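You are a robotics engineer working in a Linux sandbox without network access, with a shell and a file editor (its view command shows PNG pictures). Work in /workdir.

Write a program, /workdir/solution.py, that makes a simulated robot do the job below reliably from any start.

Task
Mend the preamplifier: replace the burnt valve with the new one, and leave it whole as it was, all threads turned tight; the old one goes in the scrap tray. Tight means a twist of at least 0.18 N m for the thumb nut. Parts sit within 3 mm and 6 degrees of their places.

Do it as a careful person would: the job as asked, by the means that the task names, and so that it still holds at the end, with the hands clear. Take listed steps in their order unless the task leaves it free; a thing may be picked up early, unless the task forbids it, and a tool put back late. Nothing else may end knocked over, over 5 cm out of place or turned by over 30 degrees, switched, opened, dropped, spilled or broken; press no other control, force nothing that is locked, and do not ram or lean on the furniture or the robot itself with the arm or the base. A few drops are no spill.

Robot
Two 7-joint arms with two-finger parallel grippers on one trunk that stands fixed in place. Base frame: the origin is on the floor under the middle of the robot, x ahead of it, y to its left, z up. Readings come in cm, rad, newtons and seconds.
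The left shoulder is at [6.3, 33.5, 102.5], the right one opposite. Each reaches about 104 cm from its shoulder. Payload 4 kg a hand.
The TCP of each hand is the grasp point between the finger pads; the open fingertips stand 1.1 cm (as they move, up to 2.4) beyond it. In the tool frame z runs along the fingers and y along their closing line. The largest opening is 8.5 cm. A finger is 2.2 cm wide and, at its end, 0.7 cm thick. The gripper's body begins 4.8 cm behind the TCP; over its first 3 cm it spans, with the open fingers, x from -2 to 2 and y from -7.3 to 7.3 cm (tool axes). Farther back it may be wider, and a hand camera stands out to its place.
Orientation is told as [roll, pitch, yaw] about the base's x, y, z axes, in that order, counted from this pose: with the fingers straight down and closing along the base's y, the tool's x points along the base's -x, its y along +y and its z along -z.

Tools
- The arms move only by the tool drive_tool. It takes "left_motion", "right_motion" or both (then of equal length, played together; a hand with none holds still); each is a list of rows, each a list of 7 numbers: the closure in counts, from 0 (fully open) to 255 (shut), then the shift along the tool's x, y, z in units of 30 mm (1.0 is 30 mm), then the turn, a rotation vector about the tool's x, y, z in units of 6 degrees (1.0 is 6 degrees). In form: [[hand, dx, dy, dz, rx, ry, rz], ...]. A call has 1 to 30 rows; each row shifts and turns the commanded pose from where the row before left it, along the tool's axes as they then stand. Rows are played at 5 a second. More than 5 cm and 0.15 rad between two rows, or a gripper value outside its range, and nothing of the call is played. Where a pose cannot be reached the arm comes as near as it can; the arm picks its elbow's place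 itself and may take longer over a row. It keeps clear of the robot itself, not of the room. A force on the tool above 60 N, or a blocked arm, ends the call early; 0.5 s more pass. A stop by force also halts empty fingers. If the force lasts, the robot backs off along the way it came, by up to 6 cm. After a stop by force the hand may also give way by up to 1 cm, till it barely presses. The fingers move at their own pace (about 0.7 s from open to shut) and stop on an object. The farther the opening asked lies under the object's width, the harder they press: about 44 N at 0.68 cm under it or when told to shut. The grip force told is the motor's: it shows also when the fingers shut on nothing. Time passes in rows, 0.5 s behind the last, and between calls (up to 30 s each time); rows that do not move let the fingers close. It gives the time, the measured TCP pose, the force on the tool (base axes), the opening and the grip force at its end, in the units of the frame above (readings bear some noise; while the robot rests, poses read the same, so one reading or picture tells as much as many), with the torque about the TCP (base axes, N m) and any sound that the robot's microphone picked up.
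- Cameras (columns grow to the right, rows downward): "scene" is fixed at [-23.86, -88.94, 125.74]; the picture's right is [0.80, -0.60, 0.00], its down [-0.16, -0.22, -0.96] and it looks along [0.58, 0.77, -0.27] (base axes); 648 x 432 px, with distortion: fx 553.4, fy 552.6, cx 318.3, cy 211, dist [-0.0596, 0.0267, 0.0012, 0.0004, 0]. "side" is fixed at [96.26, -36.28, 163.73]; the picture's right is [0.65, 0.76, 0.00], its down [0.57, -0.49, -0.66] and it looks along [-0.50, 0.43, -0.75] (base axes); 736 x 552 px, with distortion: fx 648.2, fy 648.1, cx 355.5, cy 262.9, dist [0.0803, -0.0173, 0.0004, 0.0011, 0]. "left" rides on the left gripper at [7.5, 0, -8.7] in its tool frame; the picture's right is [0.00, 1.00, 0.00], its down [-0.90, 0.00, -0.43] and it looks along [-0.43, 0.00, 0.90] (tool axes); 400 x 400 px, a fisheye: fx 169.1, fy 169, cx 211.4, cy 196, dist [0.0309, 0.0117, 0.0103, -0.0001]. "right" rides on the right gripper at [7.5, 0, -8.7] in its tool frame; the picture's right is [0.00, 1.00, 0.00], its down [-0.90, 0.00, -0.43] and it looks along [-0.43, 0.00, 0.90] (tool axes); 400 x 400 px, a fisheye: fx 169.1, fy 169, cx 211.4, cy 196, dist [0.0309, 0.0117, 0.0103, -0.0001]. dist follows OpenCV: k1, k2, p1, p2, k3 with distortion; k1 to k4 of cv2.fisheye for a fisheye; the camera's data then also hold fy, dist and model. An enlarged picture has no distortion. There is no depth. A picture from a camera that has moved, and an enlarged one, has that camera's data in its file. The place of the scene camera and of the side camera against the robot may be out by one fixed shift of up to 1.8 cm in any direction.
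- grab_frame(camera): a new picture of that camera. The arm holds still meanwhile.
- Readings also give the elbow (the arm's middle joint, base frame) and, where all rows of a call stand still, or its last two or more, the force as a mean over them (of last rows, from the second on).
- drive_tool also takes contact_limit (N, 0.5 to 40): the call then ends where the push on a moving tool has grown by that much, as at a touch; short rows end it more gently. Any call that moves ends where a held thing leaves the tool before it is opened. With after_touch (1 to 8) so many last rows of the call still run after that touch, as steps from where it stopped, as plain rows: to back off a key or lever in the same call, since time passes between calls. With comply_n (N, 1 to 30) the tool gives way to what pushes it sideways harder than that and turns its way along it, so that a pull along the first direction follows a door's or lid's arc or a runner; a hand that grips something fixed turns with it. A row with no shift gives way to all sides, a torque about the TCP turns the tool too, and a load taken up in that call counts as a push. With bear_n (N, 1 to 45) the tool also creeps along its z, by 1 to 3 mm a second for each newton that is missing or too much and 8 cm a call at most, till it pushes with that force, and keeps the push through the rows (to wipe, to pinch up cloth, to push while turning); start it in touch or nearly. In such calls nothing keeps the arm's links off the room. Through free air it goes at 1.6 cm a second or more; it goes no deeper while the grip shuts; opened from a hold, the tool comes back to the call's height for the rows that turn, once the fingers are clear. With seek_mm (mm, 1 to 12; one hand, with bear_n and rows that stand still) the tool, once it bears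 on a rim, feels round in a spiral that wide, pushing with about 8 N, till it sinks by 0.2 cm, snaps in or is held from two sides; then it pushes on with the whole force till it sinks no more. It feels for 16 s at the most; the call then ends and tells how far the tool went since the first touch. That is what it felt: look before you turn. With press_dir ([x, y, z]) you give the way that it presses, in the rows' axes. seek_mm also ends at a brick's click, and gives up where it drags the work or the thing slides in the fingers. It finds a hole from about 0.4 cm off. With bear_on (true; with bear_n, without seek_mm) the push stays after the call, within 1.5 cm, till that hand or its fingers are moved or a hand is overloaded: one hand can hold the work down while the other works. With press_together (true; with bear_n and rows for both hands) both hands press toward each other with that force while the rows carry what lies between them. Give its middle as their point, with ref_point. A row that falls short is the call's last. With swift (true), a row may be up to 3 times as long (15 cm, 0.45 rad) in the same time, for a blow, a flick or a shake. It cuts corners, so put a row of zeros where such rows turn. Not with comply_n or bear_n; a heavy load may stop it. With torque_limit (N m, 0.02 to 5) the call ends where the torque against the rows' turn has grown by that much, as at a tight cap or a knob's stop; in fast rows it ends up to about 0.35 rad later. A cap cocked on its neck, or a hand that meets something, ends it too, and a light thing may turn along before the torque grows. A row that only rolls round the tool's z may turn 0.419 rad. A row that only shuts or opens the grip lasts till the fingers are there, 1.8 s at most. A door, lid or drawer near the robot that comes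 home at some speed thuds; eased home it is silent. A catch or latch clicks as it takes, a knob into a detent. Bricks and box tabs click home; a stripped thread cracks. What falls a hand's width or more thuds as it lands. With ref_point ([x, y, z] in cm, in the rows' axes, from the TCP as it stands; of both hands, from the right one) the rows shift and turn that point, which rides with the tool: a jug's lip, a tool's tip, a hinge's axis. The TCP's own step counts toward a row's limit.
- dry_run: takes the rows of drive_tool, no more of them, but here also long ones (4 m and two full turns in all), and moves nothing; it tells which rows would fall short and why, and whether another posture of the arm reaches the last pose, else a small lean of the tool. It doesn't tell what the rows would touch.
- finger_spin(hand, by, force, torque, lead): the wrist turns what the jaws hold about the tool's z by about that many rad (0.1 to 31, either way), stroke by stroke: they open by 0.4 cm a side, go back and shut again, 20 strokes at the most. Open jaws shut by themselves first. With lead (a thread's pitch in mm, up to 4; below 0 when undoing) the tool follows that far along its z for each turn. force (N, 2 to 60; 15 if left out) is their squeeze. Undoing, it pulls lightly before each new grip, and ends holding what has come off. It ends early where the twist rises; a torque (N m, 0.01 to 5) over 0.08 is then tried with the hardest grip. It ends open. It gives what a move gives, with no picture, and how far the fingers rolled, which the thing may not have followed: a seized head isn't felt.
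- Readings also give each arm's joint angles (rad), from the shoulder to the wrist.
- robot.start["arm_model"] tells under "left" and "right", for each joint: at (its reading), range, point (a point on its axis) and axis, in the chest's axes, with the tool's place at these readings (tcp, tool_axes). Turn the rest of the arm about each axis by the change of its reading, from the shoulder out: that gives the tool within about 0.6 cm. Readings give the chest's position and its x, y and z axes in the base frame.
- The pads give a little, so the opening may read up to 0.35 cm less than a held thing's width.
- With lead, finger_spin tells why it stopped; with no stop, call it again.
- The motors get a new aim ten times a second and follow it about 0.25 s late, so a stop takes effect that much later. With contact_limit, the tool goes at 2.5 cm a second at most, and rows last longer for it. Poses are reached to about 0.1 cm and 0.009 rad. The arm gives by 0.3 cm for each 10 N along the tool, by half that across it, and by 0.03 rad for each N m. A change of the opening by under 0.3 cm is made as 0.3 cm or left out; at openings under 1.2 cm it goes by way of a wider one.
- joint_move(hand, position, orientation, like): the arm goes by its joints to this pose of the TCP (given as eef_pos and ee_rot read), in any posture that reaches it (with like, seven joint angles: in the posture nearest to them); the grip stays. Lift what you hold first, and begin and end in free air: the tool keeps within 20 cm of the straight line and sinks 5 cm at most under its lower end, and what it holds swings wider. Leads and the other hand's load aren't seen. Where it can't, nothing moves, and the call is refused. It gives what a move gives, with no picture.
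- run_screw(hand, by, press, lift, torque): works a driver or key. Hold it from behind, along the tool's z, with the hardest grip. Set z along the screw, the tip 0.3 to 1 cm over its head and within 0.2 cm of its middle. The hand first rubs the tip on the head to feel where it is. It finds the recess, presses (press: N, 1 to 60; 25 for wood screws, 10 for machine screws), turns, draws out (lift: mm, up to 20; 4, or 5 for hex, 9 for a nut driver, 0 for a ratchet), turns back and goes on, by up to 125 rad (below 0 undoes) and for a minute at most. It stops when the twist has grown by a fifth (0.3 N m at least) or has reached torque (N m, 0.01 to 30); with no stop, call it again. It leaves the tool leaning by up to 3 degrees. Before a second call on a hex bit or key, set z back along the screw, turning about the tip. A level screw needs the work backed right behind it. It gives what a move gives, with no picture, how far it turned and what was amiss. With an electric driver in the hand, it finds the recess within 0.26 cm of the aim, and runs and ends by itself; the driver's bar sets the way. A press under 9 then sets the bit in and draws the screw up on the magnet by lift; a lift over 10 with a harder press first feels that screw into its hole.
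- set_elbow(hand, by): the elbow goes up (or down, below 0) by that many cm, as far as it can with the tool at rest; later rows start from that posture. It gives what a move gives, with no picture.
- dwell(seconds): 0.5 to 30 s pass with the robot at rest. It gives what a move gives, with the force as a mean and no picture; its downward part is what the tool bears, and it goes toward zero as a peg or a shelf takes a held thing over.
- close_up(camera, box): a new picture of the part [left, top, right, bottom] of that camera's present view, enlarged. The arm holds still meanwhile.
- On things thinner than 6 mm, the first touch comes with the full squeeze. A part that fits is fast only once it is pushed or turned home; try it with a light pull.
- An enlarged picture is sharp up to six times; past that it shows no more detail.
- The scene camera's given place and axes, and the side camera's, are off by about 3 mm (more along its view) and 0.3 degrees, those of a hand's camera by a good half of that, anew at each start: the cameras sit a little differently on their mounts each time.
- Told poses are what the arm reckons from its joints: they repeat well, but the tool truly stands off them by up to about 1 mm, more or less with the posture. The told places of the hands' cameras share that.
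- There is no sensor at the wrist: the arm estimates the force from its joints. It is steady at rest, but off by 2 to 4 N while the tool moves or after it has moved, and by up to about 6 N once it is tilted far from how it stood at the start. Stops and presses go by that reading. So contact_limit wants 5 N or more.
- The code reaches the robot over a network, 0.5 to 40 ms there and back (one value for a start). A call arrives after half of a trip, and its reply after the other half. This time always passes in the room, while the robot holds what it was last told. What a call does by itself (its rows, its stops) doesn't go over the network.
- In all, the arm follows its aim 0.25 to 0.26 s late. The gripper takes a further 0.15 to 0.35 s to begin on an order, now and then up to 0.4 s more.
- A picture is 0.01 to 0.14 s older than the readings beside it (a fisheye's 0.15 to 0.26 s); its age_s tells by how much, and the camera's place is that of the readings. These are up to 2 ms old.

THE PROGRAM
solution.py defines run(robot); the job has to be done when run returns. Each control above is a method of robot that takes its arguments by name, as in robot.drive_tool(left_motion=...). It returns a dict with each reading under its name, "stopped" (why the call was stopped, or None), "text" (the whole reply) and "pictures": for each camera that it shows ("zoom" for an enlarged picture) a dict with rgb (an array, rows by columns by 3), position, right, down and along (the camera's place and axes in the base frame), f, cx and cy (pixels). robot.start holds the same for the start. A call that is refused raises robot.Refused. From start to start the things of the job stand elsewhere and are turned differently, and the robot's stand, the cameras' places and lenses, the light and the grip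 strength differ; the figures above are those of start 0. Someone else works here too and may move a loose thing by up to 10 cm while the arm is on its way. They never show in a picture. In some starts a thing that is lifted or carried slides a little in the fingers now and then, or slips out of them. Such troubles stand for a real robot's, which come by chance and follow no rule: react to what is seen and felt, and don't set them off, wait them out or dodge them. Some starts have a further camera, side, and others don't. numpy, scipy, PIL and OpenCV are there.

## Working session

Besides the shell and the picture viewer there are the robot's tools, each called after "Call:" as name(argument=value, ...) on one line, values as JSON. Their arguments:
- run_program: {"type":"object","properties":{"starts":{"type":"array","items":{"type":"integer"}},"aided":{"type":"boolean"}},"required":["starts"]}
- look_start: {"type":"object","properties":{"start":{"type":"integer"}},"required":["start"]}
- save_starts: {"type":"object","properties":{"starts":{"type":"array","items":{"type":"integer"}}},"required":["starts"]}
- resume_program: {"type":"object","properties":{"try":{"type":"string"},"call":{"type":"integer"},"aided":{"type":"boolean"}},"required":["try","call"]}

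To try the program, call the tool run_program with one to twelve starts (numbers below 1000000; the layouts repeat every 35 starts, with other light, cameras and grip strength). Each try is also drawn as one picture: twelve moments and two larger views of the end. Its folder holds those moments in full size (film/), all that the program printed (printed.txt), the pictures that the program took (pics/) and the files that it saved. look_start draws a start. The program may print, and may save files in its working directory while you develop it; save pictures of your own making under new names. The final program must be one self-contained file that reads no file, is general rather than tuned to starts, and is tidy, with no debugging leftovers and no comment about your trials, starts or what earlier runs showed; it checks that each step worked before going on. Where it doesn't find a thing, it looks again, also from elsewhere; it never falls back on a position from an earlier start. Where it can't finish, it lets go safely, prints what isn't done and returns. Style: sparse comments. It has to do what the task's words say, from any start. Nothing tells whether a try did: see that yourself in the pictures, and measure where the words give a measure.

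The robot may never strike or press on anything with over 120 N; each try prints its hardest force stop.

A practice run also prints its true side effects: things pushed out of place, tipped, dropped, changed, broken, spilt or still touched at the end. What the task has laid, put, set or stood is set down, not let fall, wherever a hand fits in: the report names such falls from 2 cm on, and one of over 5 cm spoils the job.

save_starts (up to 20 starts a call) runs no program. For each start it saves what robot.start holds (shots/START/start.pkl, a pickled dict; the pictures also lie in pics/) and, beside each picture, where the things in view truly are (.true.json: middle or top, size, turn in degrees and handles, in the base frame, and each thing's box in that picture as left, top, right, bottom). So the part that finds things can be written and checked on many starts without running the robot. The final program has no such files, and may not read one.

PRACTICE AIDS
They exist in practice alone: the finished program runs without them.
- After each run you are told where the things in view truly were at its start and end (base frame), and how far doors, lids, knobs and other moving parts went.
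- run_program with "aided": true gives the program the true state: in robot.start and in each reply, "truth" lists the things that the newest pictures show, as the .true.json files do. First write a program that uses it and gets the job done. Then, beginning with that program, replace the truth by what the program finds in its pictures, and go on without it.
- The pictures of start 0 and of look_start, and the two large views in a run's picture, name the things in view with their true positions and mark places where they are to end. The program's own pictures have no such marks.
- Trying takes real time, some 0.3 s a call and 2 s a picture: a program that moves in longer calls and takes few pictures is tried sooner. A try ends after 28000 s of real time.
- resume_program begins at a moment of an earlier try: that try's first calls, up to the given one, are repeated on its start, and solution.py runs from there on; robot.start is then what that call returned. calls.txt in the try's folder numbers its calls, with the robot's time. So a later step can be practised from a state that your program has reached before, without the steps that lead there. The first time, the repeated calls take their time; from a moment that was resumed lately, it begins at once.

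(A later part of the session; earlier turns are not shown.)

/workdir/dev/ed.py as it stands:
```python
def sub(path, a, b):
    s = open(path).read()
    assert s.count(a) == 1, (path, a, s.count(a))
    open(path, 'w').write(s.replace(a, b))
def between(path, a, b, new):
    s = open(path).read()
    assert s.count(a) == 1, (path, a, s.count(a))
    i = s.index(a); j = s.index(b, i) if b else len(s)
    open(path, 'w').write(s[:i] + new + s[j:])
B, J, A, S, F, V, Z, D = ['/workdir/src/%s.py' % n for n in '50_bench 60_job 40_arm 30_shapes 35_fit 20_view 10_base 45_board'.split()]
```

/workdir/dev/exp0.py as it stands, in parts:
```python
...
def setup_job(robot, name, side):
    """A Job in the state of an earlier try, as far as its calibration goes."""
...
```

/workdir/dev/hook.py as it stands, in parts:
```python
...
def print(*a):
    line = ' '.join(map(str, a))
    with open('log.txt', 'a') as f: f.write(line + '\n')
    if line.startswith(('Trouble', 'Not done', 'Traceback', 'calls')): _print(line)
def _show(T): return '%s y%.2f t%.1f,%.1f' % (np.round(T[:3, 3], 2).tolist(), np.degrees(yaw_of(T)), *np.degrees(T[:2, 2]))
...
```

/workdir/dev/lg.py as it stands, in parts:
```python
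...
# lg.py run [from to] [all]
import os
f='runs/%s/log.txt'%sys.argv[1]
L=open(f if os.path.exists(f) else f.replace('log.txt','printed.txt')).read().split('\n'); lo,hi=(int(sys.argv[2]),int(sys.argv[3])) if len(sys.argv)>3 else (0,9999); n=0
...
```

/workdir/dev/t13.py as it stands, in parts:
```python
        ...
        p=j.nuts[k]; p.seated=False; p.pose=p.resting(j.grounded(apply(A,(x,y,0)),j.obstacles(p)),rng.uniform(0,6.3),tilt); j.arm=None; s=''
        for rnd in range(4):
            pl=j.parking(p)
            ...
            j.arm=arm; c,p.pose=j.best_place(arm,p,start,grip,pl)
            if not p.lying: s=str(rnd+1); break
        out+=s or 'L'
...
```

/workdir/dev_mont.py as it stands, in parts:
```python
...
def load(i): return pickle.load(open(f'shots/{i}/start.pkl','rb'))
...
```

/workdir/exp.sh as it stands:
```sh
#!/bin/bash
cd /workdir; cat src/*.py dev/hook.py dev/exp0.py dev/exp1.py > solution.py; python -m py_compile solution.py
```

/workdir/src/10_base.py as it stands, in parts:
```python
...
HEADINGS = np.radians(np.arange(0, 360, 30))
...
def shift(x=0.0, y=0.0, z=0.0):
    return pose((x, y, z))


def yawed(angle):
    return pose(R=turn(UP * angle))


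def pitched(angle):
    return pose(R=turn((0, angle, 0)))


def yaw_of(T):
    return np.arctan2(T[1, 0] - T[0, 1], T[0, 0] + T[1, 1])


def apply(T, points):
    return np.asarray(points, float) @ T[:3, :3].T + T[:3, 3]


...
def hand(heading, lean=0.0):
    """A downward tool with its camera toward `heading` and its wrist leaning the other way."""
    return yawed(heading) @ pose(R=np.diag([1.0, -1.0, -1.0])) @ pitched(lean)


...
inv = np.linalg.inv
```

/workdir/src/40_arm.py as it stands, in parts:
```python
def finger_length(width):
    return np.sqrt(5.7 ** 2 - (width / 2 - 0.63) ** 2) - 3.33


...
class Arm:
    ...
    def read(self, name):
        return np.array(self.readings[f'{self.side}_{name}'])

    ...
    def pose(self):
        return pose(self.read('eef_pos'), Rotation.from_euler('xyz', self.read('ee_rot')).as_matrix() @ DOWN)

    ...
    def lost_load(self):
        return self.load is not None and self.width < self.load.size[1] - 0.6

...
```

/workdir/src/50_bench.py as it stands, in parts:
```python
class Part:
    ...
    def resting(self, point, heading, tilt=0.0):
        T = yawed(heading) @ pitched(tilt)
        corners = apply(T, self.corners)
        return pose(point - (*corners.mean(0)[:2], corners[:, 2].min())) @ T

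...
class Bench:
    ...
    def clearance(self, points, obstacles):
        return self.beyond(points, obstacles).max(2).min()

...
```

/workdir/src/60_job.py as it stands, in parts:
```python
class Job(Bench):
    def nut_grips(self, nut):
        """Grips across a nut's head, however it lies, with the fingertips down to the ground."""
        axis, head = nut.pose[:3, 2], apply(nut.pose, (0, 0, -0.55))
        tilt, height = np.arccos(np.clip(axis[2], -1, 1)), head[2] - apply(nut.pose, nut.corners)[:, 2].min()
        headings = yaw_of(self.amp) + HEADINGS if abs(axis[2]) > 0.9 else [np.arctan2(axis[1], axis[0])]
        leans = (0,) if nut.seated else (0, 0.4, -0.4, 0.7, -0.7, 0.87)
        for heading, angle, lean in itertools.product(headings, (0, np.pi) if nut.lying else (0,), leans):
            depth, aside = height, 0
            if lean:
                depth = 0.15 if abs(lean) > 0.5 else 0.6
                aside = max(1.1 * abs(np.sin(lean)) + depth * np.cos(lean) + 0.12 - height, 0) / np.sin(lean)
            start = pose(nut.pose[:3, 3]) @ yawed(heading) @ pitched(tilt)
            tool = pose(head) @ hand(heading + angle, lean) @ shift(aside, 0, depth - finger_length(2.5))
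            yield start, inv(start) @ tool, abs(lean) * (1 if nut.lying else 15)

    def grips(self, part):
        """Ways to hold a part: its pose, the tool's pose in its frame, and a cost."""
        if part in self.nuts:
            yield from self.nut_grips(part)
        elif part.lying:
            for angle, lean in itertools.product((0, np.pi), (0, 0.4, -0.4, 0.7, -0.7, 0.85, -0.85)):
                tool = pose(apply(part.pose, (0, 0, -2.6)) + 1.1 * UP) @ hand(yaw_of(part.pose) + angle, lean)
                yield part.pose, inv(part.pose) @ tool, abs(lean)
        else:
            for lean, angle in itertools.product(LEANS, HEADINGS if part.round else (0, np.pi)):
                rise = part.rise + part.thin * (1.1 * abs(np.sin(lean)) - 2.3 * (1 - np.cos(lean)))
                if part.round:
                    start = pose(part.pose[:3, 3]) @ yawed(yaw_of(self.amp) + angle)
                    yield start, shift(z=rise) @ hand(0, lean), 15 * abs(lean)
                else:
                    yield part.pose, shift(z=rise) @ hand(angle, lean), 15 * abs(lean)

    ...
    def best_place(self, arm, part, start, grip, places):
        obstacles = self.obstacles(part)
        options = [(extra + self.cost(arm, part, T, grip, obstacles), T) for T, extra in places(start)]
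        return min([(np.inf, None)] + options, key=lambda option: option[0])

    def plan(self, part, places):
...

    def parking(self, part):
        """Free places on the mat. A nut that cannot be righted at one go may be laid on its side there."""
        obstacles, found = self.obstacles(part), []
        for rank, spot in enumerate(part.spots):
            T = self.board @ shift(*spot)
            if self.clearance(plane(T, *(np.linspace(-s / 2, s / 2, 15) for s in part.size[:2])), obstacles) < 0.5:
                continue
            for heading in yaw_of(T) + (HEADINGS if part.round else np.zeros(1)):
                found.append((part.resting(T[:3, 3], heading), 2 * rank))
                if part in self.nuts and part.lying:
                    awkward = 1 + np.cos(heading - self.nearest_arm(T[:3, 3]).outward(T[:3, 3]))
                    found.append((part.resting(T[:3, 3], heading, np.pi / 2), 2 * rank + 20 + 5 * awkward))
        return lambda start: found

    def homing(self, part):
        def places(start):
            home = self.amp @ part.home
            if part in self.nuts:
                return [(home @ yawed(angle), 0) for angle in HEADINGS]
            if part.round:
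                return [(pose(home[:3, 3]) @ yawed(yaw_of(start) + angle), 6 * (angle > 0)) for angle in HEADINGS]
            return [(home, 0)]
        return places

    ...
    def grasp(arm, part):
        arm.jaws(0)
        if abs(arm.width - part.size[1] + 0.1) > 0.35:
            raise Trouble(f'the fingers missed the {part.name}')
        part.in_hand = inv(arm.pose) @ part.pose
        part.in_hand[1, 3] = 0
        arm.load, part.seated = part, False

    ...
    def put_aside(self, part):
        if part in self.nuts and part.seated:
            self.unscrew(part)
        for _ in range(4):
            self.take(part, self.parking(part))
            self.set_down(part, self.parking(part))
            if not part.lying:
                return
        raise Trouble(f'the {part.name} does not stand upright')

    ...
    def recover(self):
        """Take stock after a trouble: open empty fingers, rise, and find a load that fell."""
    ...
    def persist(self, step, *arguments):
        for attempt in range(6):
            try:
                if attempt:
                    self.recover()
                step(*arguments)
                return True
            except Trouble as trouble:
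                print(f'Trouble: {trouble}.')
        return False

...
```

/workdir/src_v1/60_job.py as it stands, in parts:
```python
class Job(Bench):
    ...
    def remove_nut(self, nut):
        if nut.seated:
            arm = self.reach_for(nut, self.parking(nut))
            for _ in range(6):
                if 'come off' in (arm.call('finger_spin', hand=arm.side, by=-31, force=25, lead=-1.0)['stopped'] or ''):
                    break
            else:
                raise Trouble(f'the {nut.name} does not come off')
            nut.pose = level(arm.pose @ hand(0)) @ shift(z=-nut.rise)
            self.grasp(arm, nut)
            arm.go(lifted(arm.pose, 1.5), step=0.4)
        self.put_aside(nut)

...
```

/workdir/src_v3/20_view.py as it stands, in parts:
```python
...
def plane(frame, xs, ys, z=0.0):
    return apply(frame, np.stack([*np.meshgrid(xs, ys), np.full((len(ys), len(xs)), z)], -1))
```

```bash
cd /workdir && python - <<'EOF'
exec(open('dev/ed.py').read())
between(J, "    def nut_grips", "    def grips", '''    def nut_grips(self, nut):
        """Grips on a nut's head, however it lies, with the fingertips down to the ground."""
        axis, head = nut.pose[:3, 2], apply(nut.pose, (0, 0, -0.55))
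        height = head[2] - apply(nut.pose, nut.corners)[:, 2].min()
        for heading, lean in itertools.product(HEADINGS, (0,) if nut.seated else (0, 0.4, -0.4, 0.7, -0.7, 0.87)):
            depth, aside = height, 0
            if lean:
                depth = 0.15 if abs(lean) > 0.5 else 0.6
                aside = max(1.1 * abs(np.sin(lean)) + depth * np.cos(lean) + 0.12 - height, 0) / np.sin(lean)
            tool = hand(0, lean) @ shift(aside, 0, depth - finger_length(2.5))
            if abs(axis[2]) > 0.9:
                frame = pose(head) @ yawed(yaw_of(self.amp) + heading)
                for tilt in (np.pi,) if nut.lying else (0,):
                    for angle in (0, np.pi) if nut.lying else (0,):
                        start = frame @ yawed(angle) @ pitched(tilt) @ shift(z=0.55)
                        yield start, inv(start) @ frame @ tool, abs(lean) * (1 if nut.lying else 15)
            elif not lean or abs(np.sin(heading)) < 0.1:
                frame = pose(head) @ yawed(np.arctan2(axis[1], axis[0]) + heading)
                yield nut.pose, inv(nut.pose) @ frame @ tool, abs(lean) + 15 * abs(np.sin(heading)) ** 0.5

''')
between(J, "    def parking", "    def homing", '''    def parking(self, part):
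        """Free places on the mat. A nut that cannot be righted at one go may be laid down there part of the way."""
        obstacles, found = self.obstacles(part), []
        tilts = part.tilts if part in self.nuts and part.lying else (0,)
        for rank, spot in enumerate(part.spots):
            T = self.board @ shift(*spot)
            if self.clearance(plane(T, *(np.linspace(-s / 2, s / 2, 15) for s in part.size[:2])), obstacles) > 0.5:
                for angle, tilt in itertools.product(HEADINGS if part.round else (0,), tilts):
                    cost = 2 * rank + (tilt > 0) * (20 * tilt + 3 * np.sin(angle) + 3)
                    found.append((part.resting(T[:3, 3], yaw_of(T) + angle, tilt), cost))
        return lambda start: found

''')
sub(J, '''        options = [(extra + self.cost(arm, part, T, grip, obstacles), T) for T, extra in places(start)]
        return min([(np.inf, None)] + options, key=lambda option: option[0])
''', '''        best = np.inf, None
        for T, cost in sorted(places(start), key=lambda place: place[1]):
            if cost < best[0]:
                best = min(best, (cost + self.cost(arm, part, T, grip, obstacles), T), key=lambda option: option[0])
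        return best
''')
sub(J, "if abs(arm.width - part.size[1] + 0.1) > 0.35:", "if not (1.0 if part.lying else part.size[1] - 0.45) < arm.width < part.size[1] + 0.3:")
sub(A, "self.width < self.load.size[1] - 0.6", "self.width < 0.9")
EOF
sed -i 's/for rnd in range(4)/for rnd in range(6)/' dev/t13.py; timeout 570 python dev/t13.py 0 3 5 12 13 14 18 22 25 32
```

```text
0 lr |12233 |1XXX3 |12113 |1LXLL |1L22L 20.3
3 r |1X12L |XXXXX |1L12L |1X1XL |122LL 11.7
5 lr |13335 |1XXX5 |12115 |1L1LL |1221L 15.7
12 lr |13335 |11X35 |11315 |1LXXL |1221L 17.4
13 l |11334 |1XXX4 |11314 |1LLXL |1322L 13.6
14 lr |12333 |1XXX5 |12315 |1XLLL |11L3L 15.6
18 lr |11323 |1XX33 |13113 |1XXLL |1121L 13.8
22 lr |12133 |1X3X5 |12135 |11X1L |1122L 13.0
25 l |113LL |1XXXL |1121L |1XXXL |113LL 14.1
32 lr |11223 |1XXX5 |11115 |1XX1L |1L23L 19.1
```

```bash
cd /workdir && python - <<'EOF'
exec(open('dev/ed.py').read())
sub(J, "            elif not lean or abs(np.sin(heading)) < 0.1:\n", "            else:\n")
s=open('dev/t13.py').read()
s=s.replace("            if not p.lying:", "            if os.environ.get('V'):\n                f=lambda T:'%4d/%3d'%(np.degrees(np.arctan2(*(inv(A)@T)[1::-1,0])),np.degrees(np.arcsin(T[2,0]))); g=lambda T:'t%.2f h%4d u%.0f'%(np.arccos(np.clip(T[2,2],-1,1)),np.degrees(np.arctan2(*(inv(A)@T)[1::-1,2])),(inv(A)@T)[0,3])\n                print('   ',rnd,arm.side[0],g(start),f(start@grip),'->',g(p.pose),f(p.pose@grip),round(c,1))\n            if not p.lying:").replace("class R","import os\nclass R")
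open('dev/t13.py','w').write(s)
EOF
V=1 timeout 570 python dev/t13.py 25 | awk 'NR<=200' | cut -c1-90 | sed -n '1,75p'
```

```text
    0 l t0.00 h   0 u-17  180/  0 -> t0.00 h   0 u-20   59/  0 0.1
    0 l t0.75 h  27 u-16 -152/-22 -> t0.75 h -60 u-19  120/-22 15.4
    1 l t0.75 h -60 u-19  119/ 22 -> t0.00 h   0 u-20  180/-20 0.0
    0 l t1.57 h  96 u-17  -53/  0 -> t1.57 h -90 u-20  119/  0 31.6
    1 l t1.57 h -90 u-20   89/  0 -> t1.57 h -90 u-20   89/  0 31.6
    2 l t1.57 h -90 u-20   89/  0 -> t1.57 h -90 u-20   89/  0 31.6
    3 l t1.57 h -90 u-20   89/  0 -> t1.57 h -90 u-20   89/  0 31.6
    4 l t1.57 h -90 u-20   89/  0 -> t1.57 h -90 u-20   89/  0 31.6
    5 l t1.57 h -90 u-20   89/  0 -> t1.57 h -90 u-20   89/  0 31.6
    0 l t1.57 h  26 u-16 -153/-22 -> t1.57 h -60 u-19  120/-22 31.8
    1 l t1.57 h -60 u-19  119/ 22 -> t0.75 h -60 u-19  119/-24 15.7
    2 l t0.75 h -60 u-19  119/ 22 -> t0.00 h   0 u-20  180/-20 0.0
    0 l t3.14 h -30 u-17  150/-22 -> t3.14 h -90 u-20   89/-22 62.8
    1 l t3.14 h-120 u-20 -120/-40 -> t1.57 h-150 u-29 -150/ 49 36.5
    2 l t1.57 h-150 u-29   29/  0 -> t1.57 h -90 u-20   89/  0 31.6
    3 l t1.57 h -90 u-20   89/  0 -> t1.57 h -90 u-20   89/  0 31.6
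    4 l t1.57 h -90 u-20   89/  0 -> t1.57 h -90 u-20   89/  0 31.6
    5 l t1.57 h -90 u-20   89/  0 -> t1.57 h -90 u-20   89/  0 31.6
    0 l t0.00 h   0 u-14  180/-22 -> t0.00 h   0 u-20  180/-22 0.0
    0 l t1.57 h-168 u-15   11/ 22 -> t0.75 h -60 u-19  120/-24 15.7
    1 l t0.75 h -60 u-19  119/ 22 -> t0.00 h   0 u-20  180/-20 0.0
    0 l t1.57 h-117 u-14 -177/-22 -> t1.57 h-120 u-20  179/-22 31.8
    1 l t1.57 h-120 u-20 -120/-40 -> t0.00 h   0 u-28 -149/ 49 3.1
    0 l t3.14 h 179 u-14  180/-40 -> t1.57 h-150 u-29 -150/ 49 36.5
    1 l t1.57 h-150 u-29   29/  0 -> t1.57 h -90 u-20   89/  0 31.6
    2 l t1.57 h -90 u-20   89/  0 -> t1.57 h -90 u-20   89/  0 31.6
    3 l t1.57 h -90 u-20   89/  0 -> t1.57 h -90 u-20   89/  0 31.6
    4 l t1.57 h -90 u-20   89/  0 -> t1.57 h -90 u-20   89/  0 31.6
    5 l t1.57 h -90 u-20   89/  0 -> t1.57 h -90 u-20   89/  0 31.6
    0 l t0.00 h   0 u-6    0/  0 -> t0.00 h   0 u-20   59/  0 0.1
    0 l t0.75 h-121 u-6   58/ 22 -> t0.00 h   0 u-20 -180/-20 0.0
    0 l t1.57 h 163 u-7  -16/ 49 -> t0.00 h   0 u-20 -120/-40 2.0
    0 l t1.57 h -31 u-5  148/ 49 -> t0.00 h   0 u-20 -120/-40 2.0
    0 l t3.14 h  59 u-6   59/-40 -> t1.57 h-150 u-29 -150/ 49 36.5
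    1 l t1.57 h-150 u-29   29/  0 -> t1.57 h -90 u-20   89/  0 31.6
    2 l t1.57 h -90 u-20   89/  0 -> t1.57 h -90 u-20   89/  0 31.6
    3 l t1.57 h -90 u-20   89/  0 -> t1.57 h -90 u-20   89/  0 31.6
    4 l t1.57 h -90 u-20   89/  0 -> t1.57 h -90 u-20   89/  0 31.6
    5 l t1.57 h -90 u-20   89/  0 -> t1.57 h -90 u-20   89/  0 31.6
    0 l t0.00 h   0 u15    0/-22 -> t0.00 h   0 u17    0/-22 0.0
    0 l t0.75 h  92 u15  -27/-22 -> t0.75 h 150 u16   29/-22 19.8
    1 l t0.75 h 150 u16  -29/-22 -> t0.75 h-150 u16   30/-22 16.8
    2 l t0.75 h-150 u16   29/-22 -> t0.75 h-150 u16   29/-22 16.8
    3 l t0.75 h-150 u16   29/-22 -> t0.75 h-150 u16   29/-22 16.8
    4 l t0.75 h-150 u16   29/-22 -> t0.75 h-150 u16   29/-22 16.8
    5 l t0.75 h-150 u16   29/-22 -> t0.75 h-150 u16   29/-22 16.8
    0 l t1.57 h-170 u14    9/-22 -> t1.57 h-150 u16   29/-22 32.9
    1 l t1.57 h-150 u16   29/-22 -> t1.57 h-150 u16   29/-22 32.9
    2 l t1.57 h-150 u16   29/-22 -> t1.57 h-150 u16   29/-22 32.9
    3 l t1.57 h-150 u16   29/-22 -> t1.57 h-150 u16   29/-22 32.9
    4 l t1.57 h-150 u16   29/-22 -> t1.57 h-150 u16   29/-22 32.9
    5 l t1.57 h-150 u16   29/-22 -> t1.57 h-150 u16   29/-22 32.9
    0 l t1.57 h 117 u15  -32/-22 -> t1.57 h 180 u16   29/-22 34.4
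    1 l t1.57 h 180 u16    0/-22 -> t1.57 h-150 u16   29/-22 32.9
    2 l t1.57 h-150 u16   29/-22 -> t1.57 h-150 u16   29/-22 32.9
    3 l t1.57 h-150 u16   29/-22 -> t1.57 h-150 u16   29/-22 32.9
    4 l t1.57 h-150 u16   29/-22 -> t1.57 h-150 u16   29/-22 32.9
    5 l t1.57 h-150 u16   29/-22 -> t1.57 h-150 u16   29/-22 32.9
    0 l t3.14 h -30 u15  150/ 49 -> t1.57 h 180 u16    0/-40 36.9
    1 l t1.57 h 180 u16    0/-22 -> t1.57 h-150 u16   29/-22 32.9
    2 l t1.57 h-150 u16   29/-22 -> t1.57 h-150 u16   29/-22 32.9
    3 l t1.57 h-150 u16   29/-22 -> t1.57 h-150 u16   29/-22 32.9
    4 l t1.57 h-150 u16   29/-22 -> t1.57 h-150 u16   29/-22 32.9
    5 l t1.57 h-150 u16   29/-22 -> t1.57 h-150 u16   29/-22 32.9
    0 l t0.00 h   0 u19    0/  0 -> t0.00 h   0 u17   29/  0 1.3
    0 l t0.75 h 145 u18   -4/  0 -> t0.75 h -90 u17  119/  0 18.2
    1 l t0.75 h -90 u17   89/ 22 -> t0.00 h   0 u17    0/-20 0.0
    0 l t1.57 h-140 u18   39/ 22 -> t0.75 h-150 u16   29/-24 16.8
    1 l t0.75 h-150 u16   29/-22 -> t0.75 h-150 u16   29/-22 16.8
    2 l t0.75 h-150 u16   29/-22 -> t0.75 h-150 u16   29/-22 16.8
    3 l t0.75 h-150 u16   29/-22 -> t0.75 h-150 u16   29/-22 16.8
    4 l t0.75 h-150 u16   29/-22 -> t0.75 h-150 u16   29/-22 16.8
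    5 l t0.75 h-150 u16   29/-22 -> t0.75 h-150 u16   29/-22 16.8
    0 l t1.57 h  38 u20 -171/ 40 -> t0.75 h -60 u31   97/ -2 19.4
    1 l t0.75 h -60 u31  119/ 22 -> t0.00 h   0 u17    0/-20 0.0
```

```bash
cd /workdir && python - <<'EOF'
exec(open('dev/ed.py').read())
between(J, "    def nut_grips", "    def grips", '''    def nut_grips(self, nut, T):
        """Grips on the head of a nut at T, however it lies, with the fingertips down to the ground."""
        axis, head = T[:3, 2], apply(T, (0, 0, -0.55))
        height = head[2] - apply(T, nut.corners)[:, 2].min()
        for angle, lean in itertools.product(HEADINGS, (0,) if nut.seated else (0, 0.4, -0.4, 0.7, -0.7, 0.87)):
            depth, aside = height, 0
            if lean:
                depth = 0.15 if abs(lean) > 0.5 else 0.6
                aside = max(1.1 * abs(np.sin(lean)) + depth * np.cos(lean) + 0.12 - height, 0) / np.sin(lean)
            tool = hand(0, lean) @ shift(aside, 0, depth - finger_length(2.5))
            frame = pose(head) @ yawed(angle + (yaw_of(self.amp) if abs(axis[2]) > 0.9 else np.arctan2(axis[1], axis[0])))
            if axis[2] > 0.9:
                yield frame @ shift(z=0.55), shift(z=-0.55) @ tool, 15 * abs(lean)
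            elif axis[2] > -0.9:
                yield T, inv(T) @ frame @ tool, abs(lean) + 15 * (abs(np.sin(angle)) > 0.1)
            else:
                for flip in (pitched(np.pi), pitched(np.pi) @ yawed(np.pi)):
                    yield frame @ flip @ shift(z=0.55), inv(flip @ shift(z=0.55)) @ tool, abs(lean)

    def can_be_raised(self, nut, T, obstacles):
        """Whether a hand can take a nut that lies at T, leaning the way that is needed to turn it further up."""
        return any(self.cost(arm, nut, start, grip, obstacles) < np.inf
                   for start, grip, extra in self.nut_grips(nut, T) for arm in self.arms
                   if arm.calibrated and extra < 2 and np.arccos(-grip[2, 2]) < 0.78 * np.arccos(T[2, 2]))

''')
sub(J, "yield from self.nut_grips(part)", "yield from self.nut_grips(part, part.pose)")
between(J, "                    cost = 2 * rank", "        return lambda start", '''                    place = part.resting(T[:3, 3], yaw_of(T) + angle, tilt)
                    dead_end = tilt > 0 and not self.can_be_raised(part, place, obstacles)
                    found.append((place, 2 * rank + 30 * tilt + 20 * dead_end))
''')
EOF
(timeout 570 python dev/t13.py 0 3 5 12 13 > /tmp/a.txt 2>&1 & timeout 570 python dev/t13.py 14 18 22 25 32 > /tmp/b.txt 2>&1; wait); cat /tmp/a.txt /tmp/b.txt
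```

```text
0 lr |12233 |122X3 |11113 |12223 |11223 136.8
3 r |12123 |XXXXX |12123 |12123 |12223 70.4
5 lr |12335 |12XX5 |12115 |12123 |11213 114.8
12 lr |12245 |11X35 |11215 |12223 |12213 131.1
14 lr |12345 |122X5 |11115 |12223 |11223 140.8
18 lr |11245 |12XX5 |12225 |11123 |12323 114.4
22 lr |12345 |1XXX5 |12115 |12123 |11223 117.6
25 l |12334 |12X33 |11113 |12333 |12224 100.1
```

```bash
cd /workdir && sed -i 's/        for _ in range(4):\n            self.take/XX/' src/60_job.py && python - <<'EOF'
exec(open('dev/ed.py').read())
sub(J, "        for _ in range(4):\n            self.take", "        for _ in range(6):\n            self.take")
sub(J, "for attempt in range(6)", "for attempt in range(8)")
EOF
cat > dev/exp1.py <<'EOF'
def experiment(robot):
    far = robot.start['left_eef_pos'][1] > 40
    job, arm, rd = setup_job(robot, '021_start13' if far else '021_start9', 'left')
    left, nut = job.nuts
    left.seated = nut.seated = False
    left.pose = left.resting(np.array([36.5, 63.0, job.amp[2, 3]] if far else [59.5, 22.7, job.amp[2, 3]]), 0)
    nut.pose = nut.resting(np.array([50, 50.0, job.amp[2, 3]] if far else [57, 12, job.amp[2, 3]]), 0)
    job.missing = nut
    job.recover()
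    print('calls: found', _show(nut.pose))
    print('calls:', job.persist(job.put_aside, nut), _show(nut.pose))
EOF
./exp.sh; grep -n "^19[0-3] \|^16[1-3] " runs/021_start9/calls.txt | head -3
```

```text
161:161 441.2 s close_up
162:162 442.4 s drive_tool
163:163 443.1 s drive_tool
```

Call:
resume_program(try="021_start9", call=192, aided=true)

```text
start 9: the program ran to its end; ended at 908 s after 216 calls; force stops 0; side effects: none; picture: runs/028_start9/film.png
truly, at the start (base frame, cm): preamplifier chassis middle [61.0, 3.4, 84.1], turned -88.0 degrees; valve cage middle [59.1, 3.3, 85.4], turned -88.0 degrees; valve middle [58.9, 7.8, 85.0], turned -88.0 degrees; valve middle [59.1, 3.3, 85.0], turned -88.0 degrees; valve middle [66.2, -14.0, 80.9], turned -88.0 degrees; thumb nut middle [58.8, 11.5, 90.6], turned -88.0 degrees; thumb nut middle [59.4, -4.9, 90.6], turned -88.0 degrees; burnt valve middle [59.3, -1.2, 85.0], turned -88.0 degrees; scrap tray top [58.5, -24.0, 77.3], turned -88.0 degrees; preamplifier service board middle [61.0, 3.4, 77.1], turned -88.0 degrees
truly, at the end (base frame, cm): preamplifier chassis middle [61.0, 3.4, 84.1], turned -88.0 degrees; valve cage middle [59.1, 3.3, 85.4], turned -88.0 degrees; valve middle [58.9, 7.8, 85.0], turned -88.0 degrees; valve middle [59.1, 3.3, 85.0], turned -88.0 degrees; valve middle [66.2, -13.9, 80.9], turned -88.0 degrees; thumb nut middle [59.5, 22.7, 77.7], turned 110.0 degrees; thumb nut middle [55.3, -13.9, 77.7], turned 69.0 degrees; burnt valve middle [59.3, -1.2, 85.0], turned -88.0 degrees; scrap tray top [58.5, -23.9, 77.3], turned -88.0 degrees; scrap tray middle [58.5, -23.9, 78.4], turned -88.0 degrees; preamplifier service board middle [61.0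, 3.4, 77.1], turned -88.0 degrees; disc writer write button middle [78.0, -23.7, 80.2], slid to -0.0 (shut 0.0, open 0.2); cassette deck input knob middle [81.0, -9.5, 83.1], turned to 162.0 degrees (shut 0.0, open 270.0); cassette deck dub button middle [79.5, -2.5, 82.6], slid to -0.0 (shut 0.0, open 0.2); disc writer verify button middle [78.0, -35.3, 80.2], slid to -0.0 (shut 0.0, open 0.2); cassette deck stop button middle [79.5, 1.5, 82.6], slid to -0.0 (shut 0.0, open 0.2)
truly, parts that move: cassette deck dub button slides from 0 (shut) to 2 (open) mm: -0 at the start, -0 to -0 on the way, -0 at the end; cassette deck stop button slides from 0 (shut) to 2 (open) mm: -0 at the start, -0 to -0 on the way, -0 at the end; cassette deck input knob turns from 0 (shut) to 270 (open) degrees: 162 at the start, 162 to 162 on the way, 162 at the end; cassette deck forward button slides from 0 (shut) to 2 (open) mm: -0 at the start, -0 to -0 on the way, -0 at the end; cassette deck play button slides from 0 (shut) to 2 (open) mm: -0 at the start, -0 to -0 on the way, -0 at the end; cassette deck power switch turns from 0 (shut) to 50 (open) degrees: 0 at the start, 0 to 0 on the way, 0 at the end; cassette deck rewind button slides from 0 (shut) to 2 (open) mm: -0 at the start, -0 to -0 on the way, -0 at the end; cable tester test button slides from 0 (shut) to 2 (open) mm: -0 at the start, -0 to -0 on the way, -0 at the end
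calls: found [56.19, 16.89, 76.83] y-90.00 t0.0,-0.0
calls: True [55.28, -14.0, 78.43] y-0.00 t-0.0,-0.0
```

Call:
resume_program(try="021_start13", call=162, aided=true)

```text
start 13: the program ran to its end; ended at 684 s after 111 calls; force stops 0; side effects: none; picture: runs/029_start13/film.png
truly, at the start (base frame, cm): preamplifier chassis middle [51.0, 50.1, 84.1], turned -44.0 degrees; valve cage middle [49.7, 48.7, 85.4], turned -44.0 degrees; valve middle [46.5, 51.9, 85.0], turned -44.0 degrees; valve middle [49.7, 48.7, 85.0], turned -44.0 degrees; valve middle [66.7, 41.1, 80.9], turned -44.0 degrees; thumb nut middle [43.8, 54.4, 90.6], turned -44.0 degrees; thumb nut middle [55.6, 43.0, 90.6], turned -44.0 degrees; burnt valve middle [52.9, 45.6, 85.0], turned -44.0 degrees; scrap tray top [68.1, 28.6, 77.3], turned -44.0 degrees
truly, at the end (base frame, cm): preamplifier chassis middle [51.0, 50.1, 84.1], turned -44.0 degrees; valve cage middle [49.7, 48.7, 85.4], turned -44.0 degrees; valve middle [46.5, 51.9, 85.0], turned -44.0 degrees; valve middle [49.7, 48.7, 85.0], turned -44.0 degrees; valve middle [66.7, 41.1, 80.9], turned -44.0 degrees; thumb nut middle [36.5, 63.0, 77.7], turned -123.0 degrees; thumb nut middle [58.8, 33.7, 77.7], turned -67.0 degrees; burnt valve middle [52.9, 45.6, 85.0], turned -44.0 degrees; scrap tray top [68.1, 28.6, 77.3], turned -44.0 degrees; scrap tray middle [68.1, 28.6, 78.4], turned -44.0 degrees; preamplifier service board middle [51.0, 50.1, 77.1], turned -44.0 degrees; cassette deck input knob middle [71.1, 57.6, 83.1], turned to 162.0 degrees (shut 0.0, open 270.0); cassette deck dub button middle [65.1, 61.5, 82.6], slid to -0.0 (shut 0.0, open 0.2); disc writer write button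 middle [79.0, 45.5, 80.2], slid to -0.0 (shut 0.0, open 0.2); cassette deck stop button middle [62.2, 64.3, 82.6], slid to -0.0 (shut 0.0, open 0.2); cassette deck forward button middle [59.4, 67.2, 82.6], slid to -0.0 (shut 0.0, open 0.2)
truly, parts that move: cassette deck play button slides from 0 (shut) to 2 (open) mm: -0 at the start, -0 to -0 on the way, -0 at the end; cassette deck forward button slides from 0 (shut) to 2 (open) mm: -0 at the start, -0 to -0 on the way, -0 at the end; cassette deck rewind button slides from 0 (shut) to 2 (open) mm: -0 at the start, -0 to -0 on the way, -0 at the end; cassette deck stop button slides from 0 (shut) to 2 (open) mm: -0 at the start, -0 to -0 on the way, -0 at the end; cassette deck dub button slides from 0 (shut) to 2 (open) mm: -0 at the start, -0 to -0 on the way, -0 at the end; cassette deck power switch turns from 0 (shut) to 50 (open) degrees: 0 at the start, 0 to 0 on the way, 0 at the end; cable tester test button slides from 0 (shut) to 2 (open) mm: -0 at the start, -0 to -0 on the way, -0 at the end; battery drawer slides from 0 (shut) to 336 (open) mm: 0 at the start, 0 to 0 on the way, 0 at the end
calls: found [47.82, 54.46, 91.13] y39.08 t44.5,36.1
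calls: True [58.73, 33.65, 78.53] y0.00 t0.0,-0.0
```

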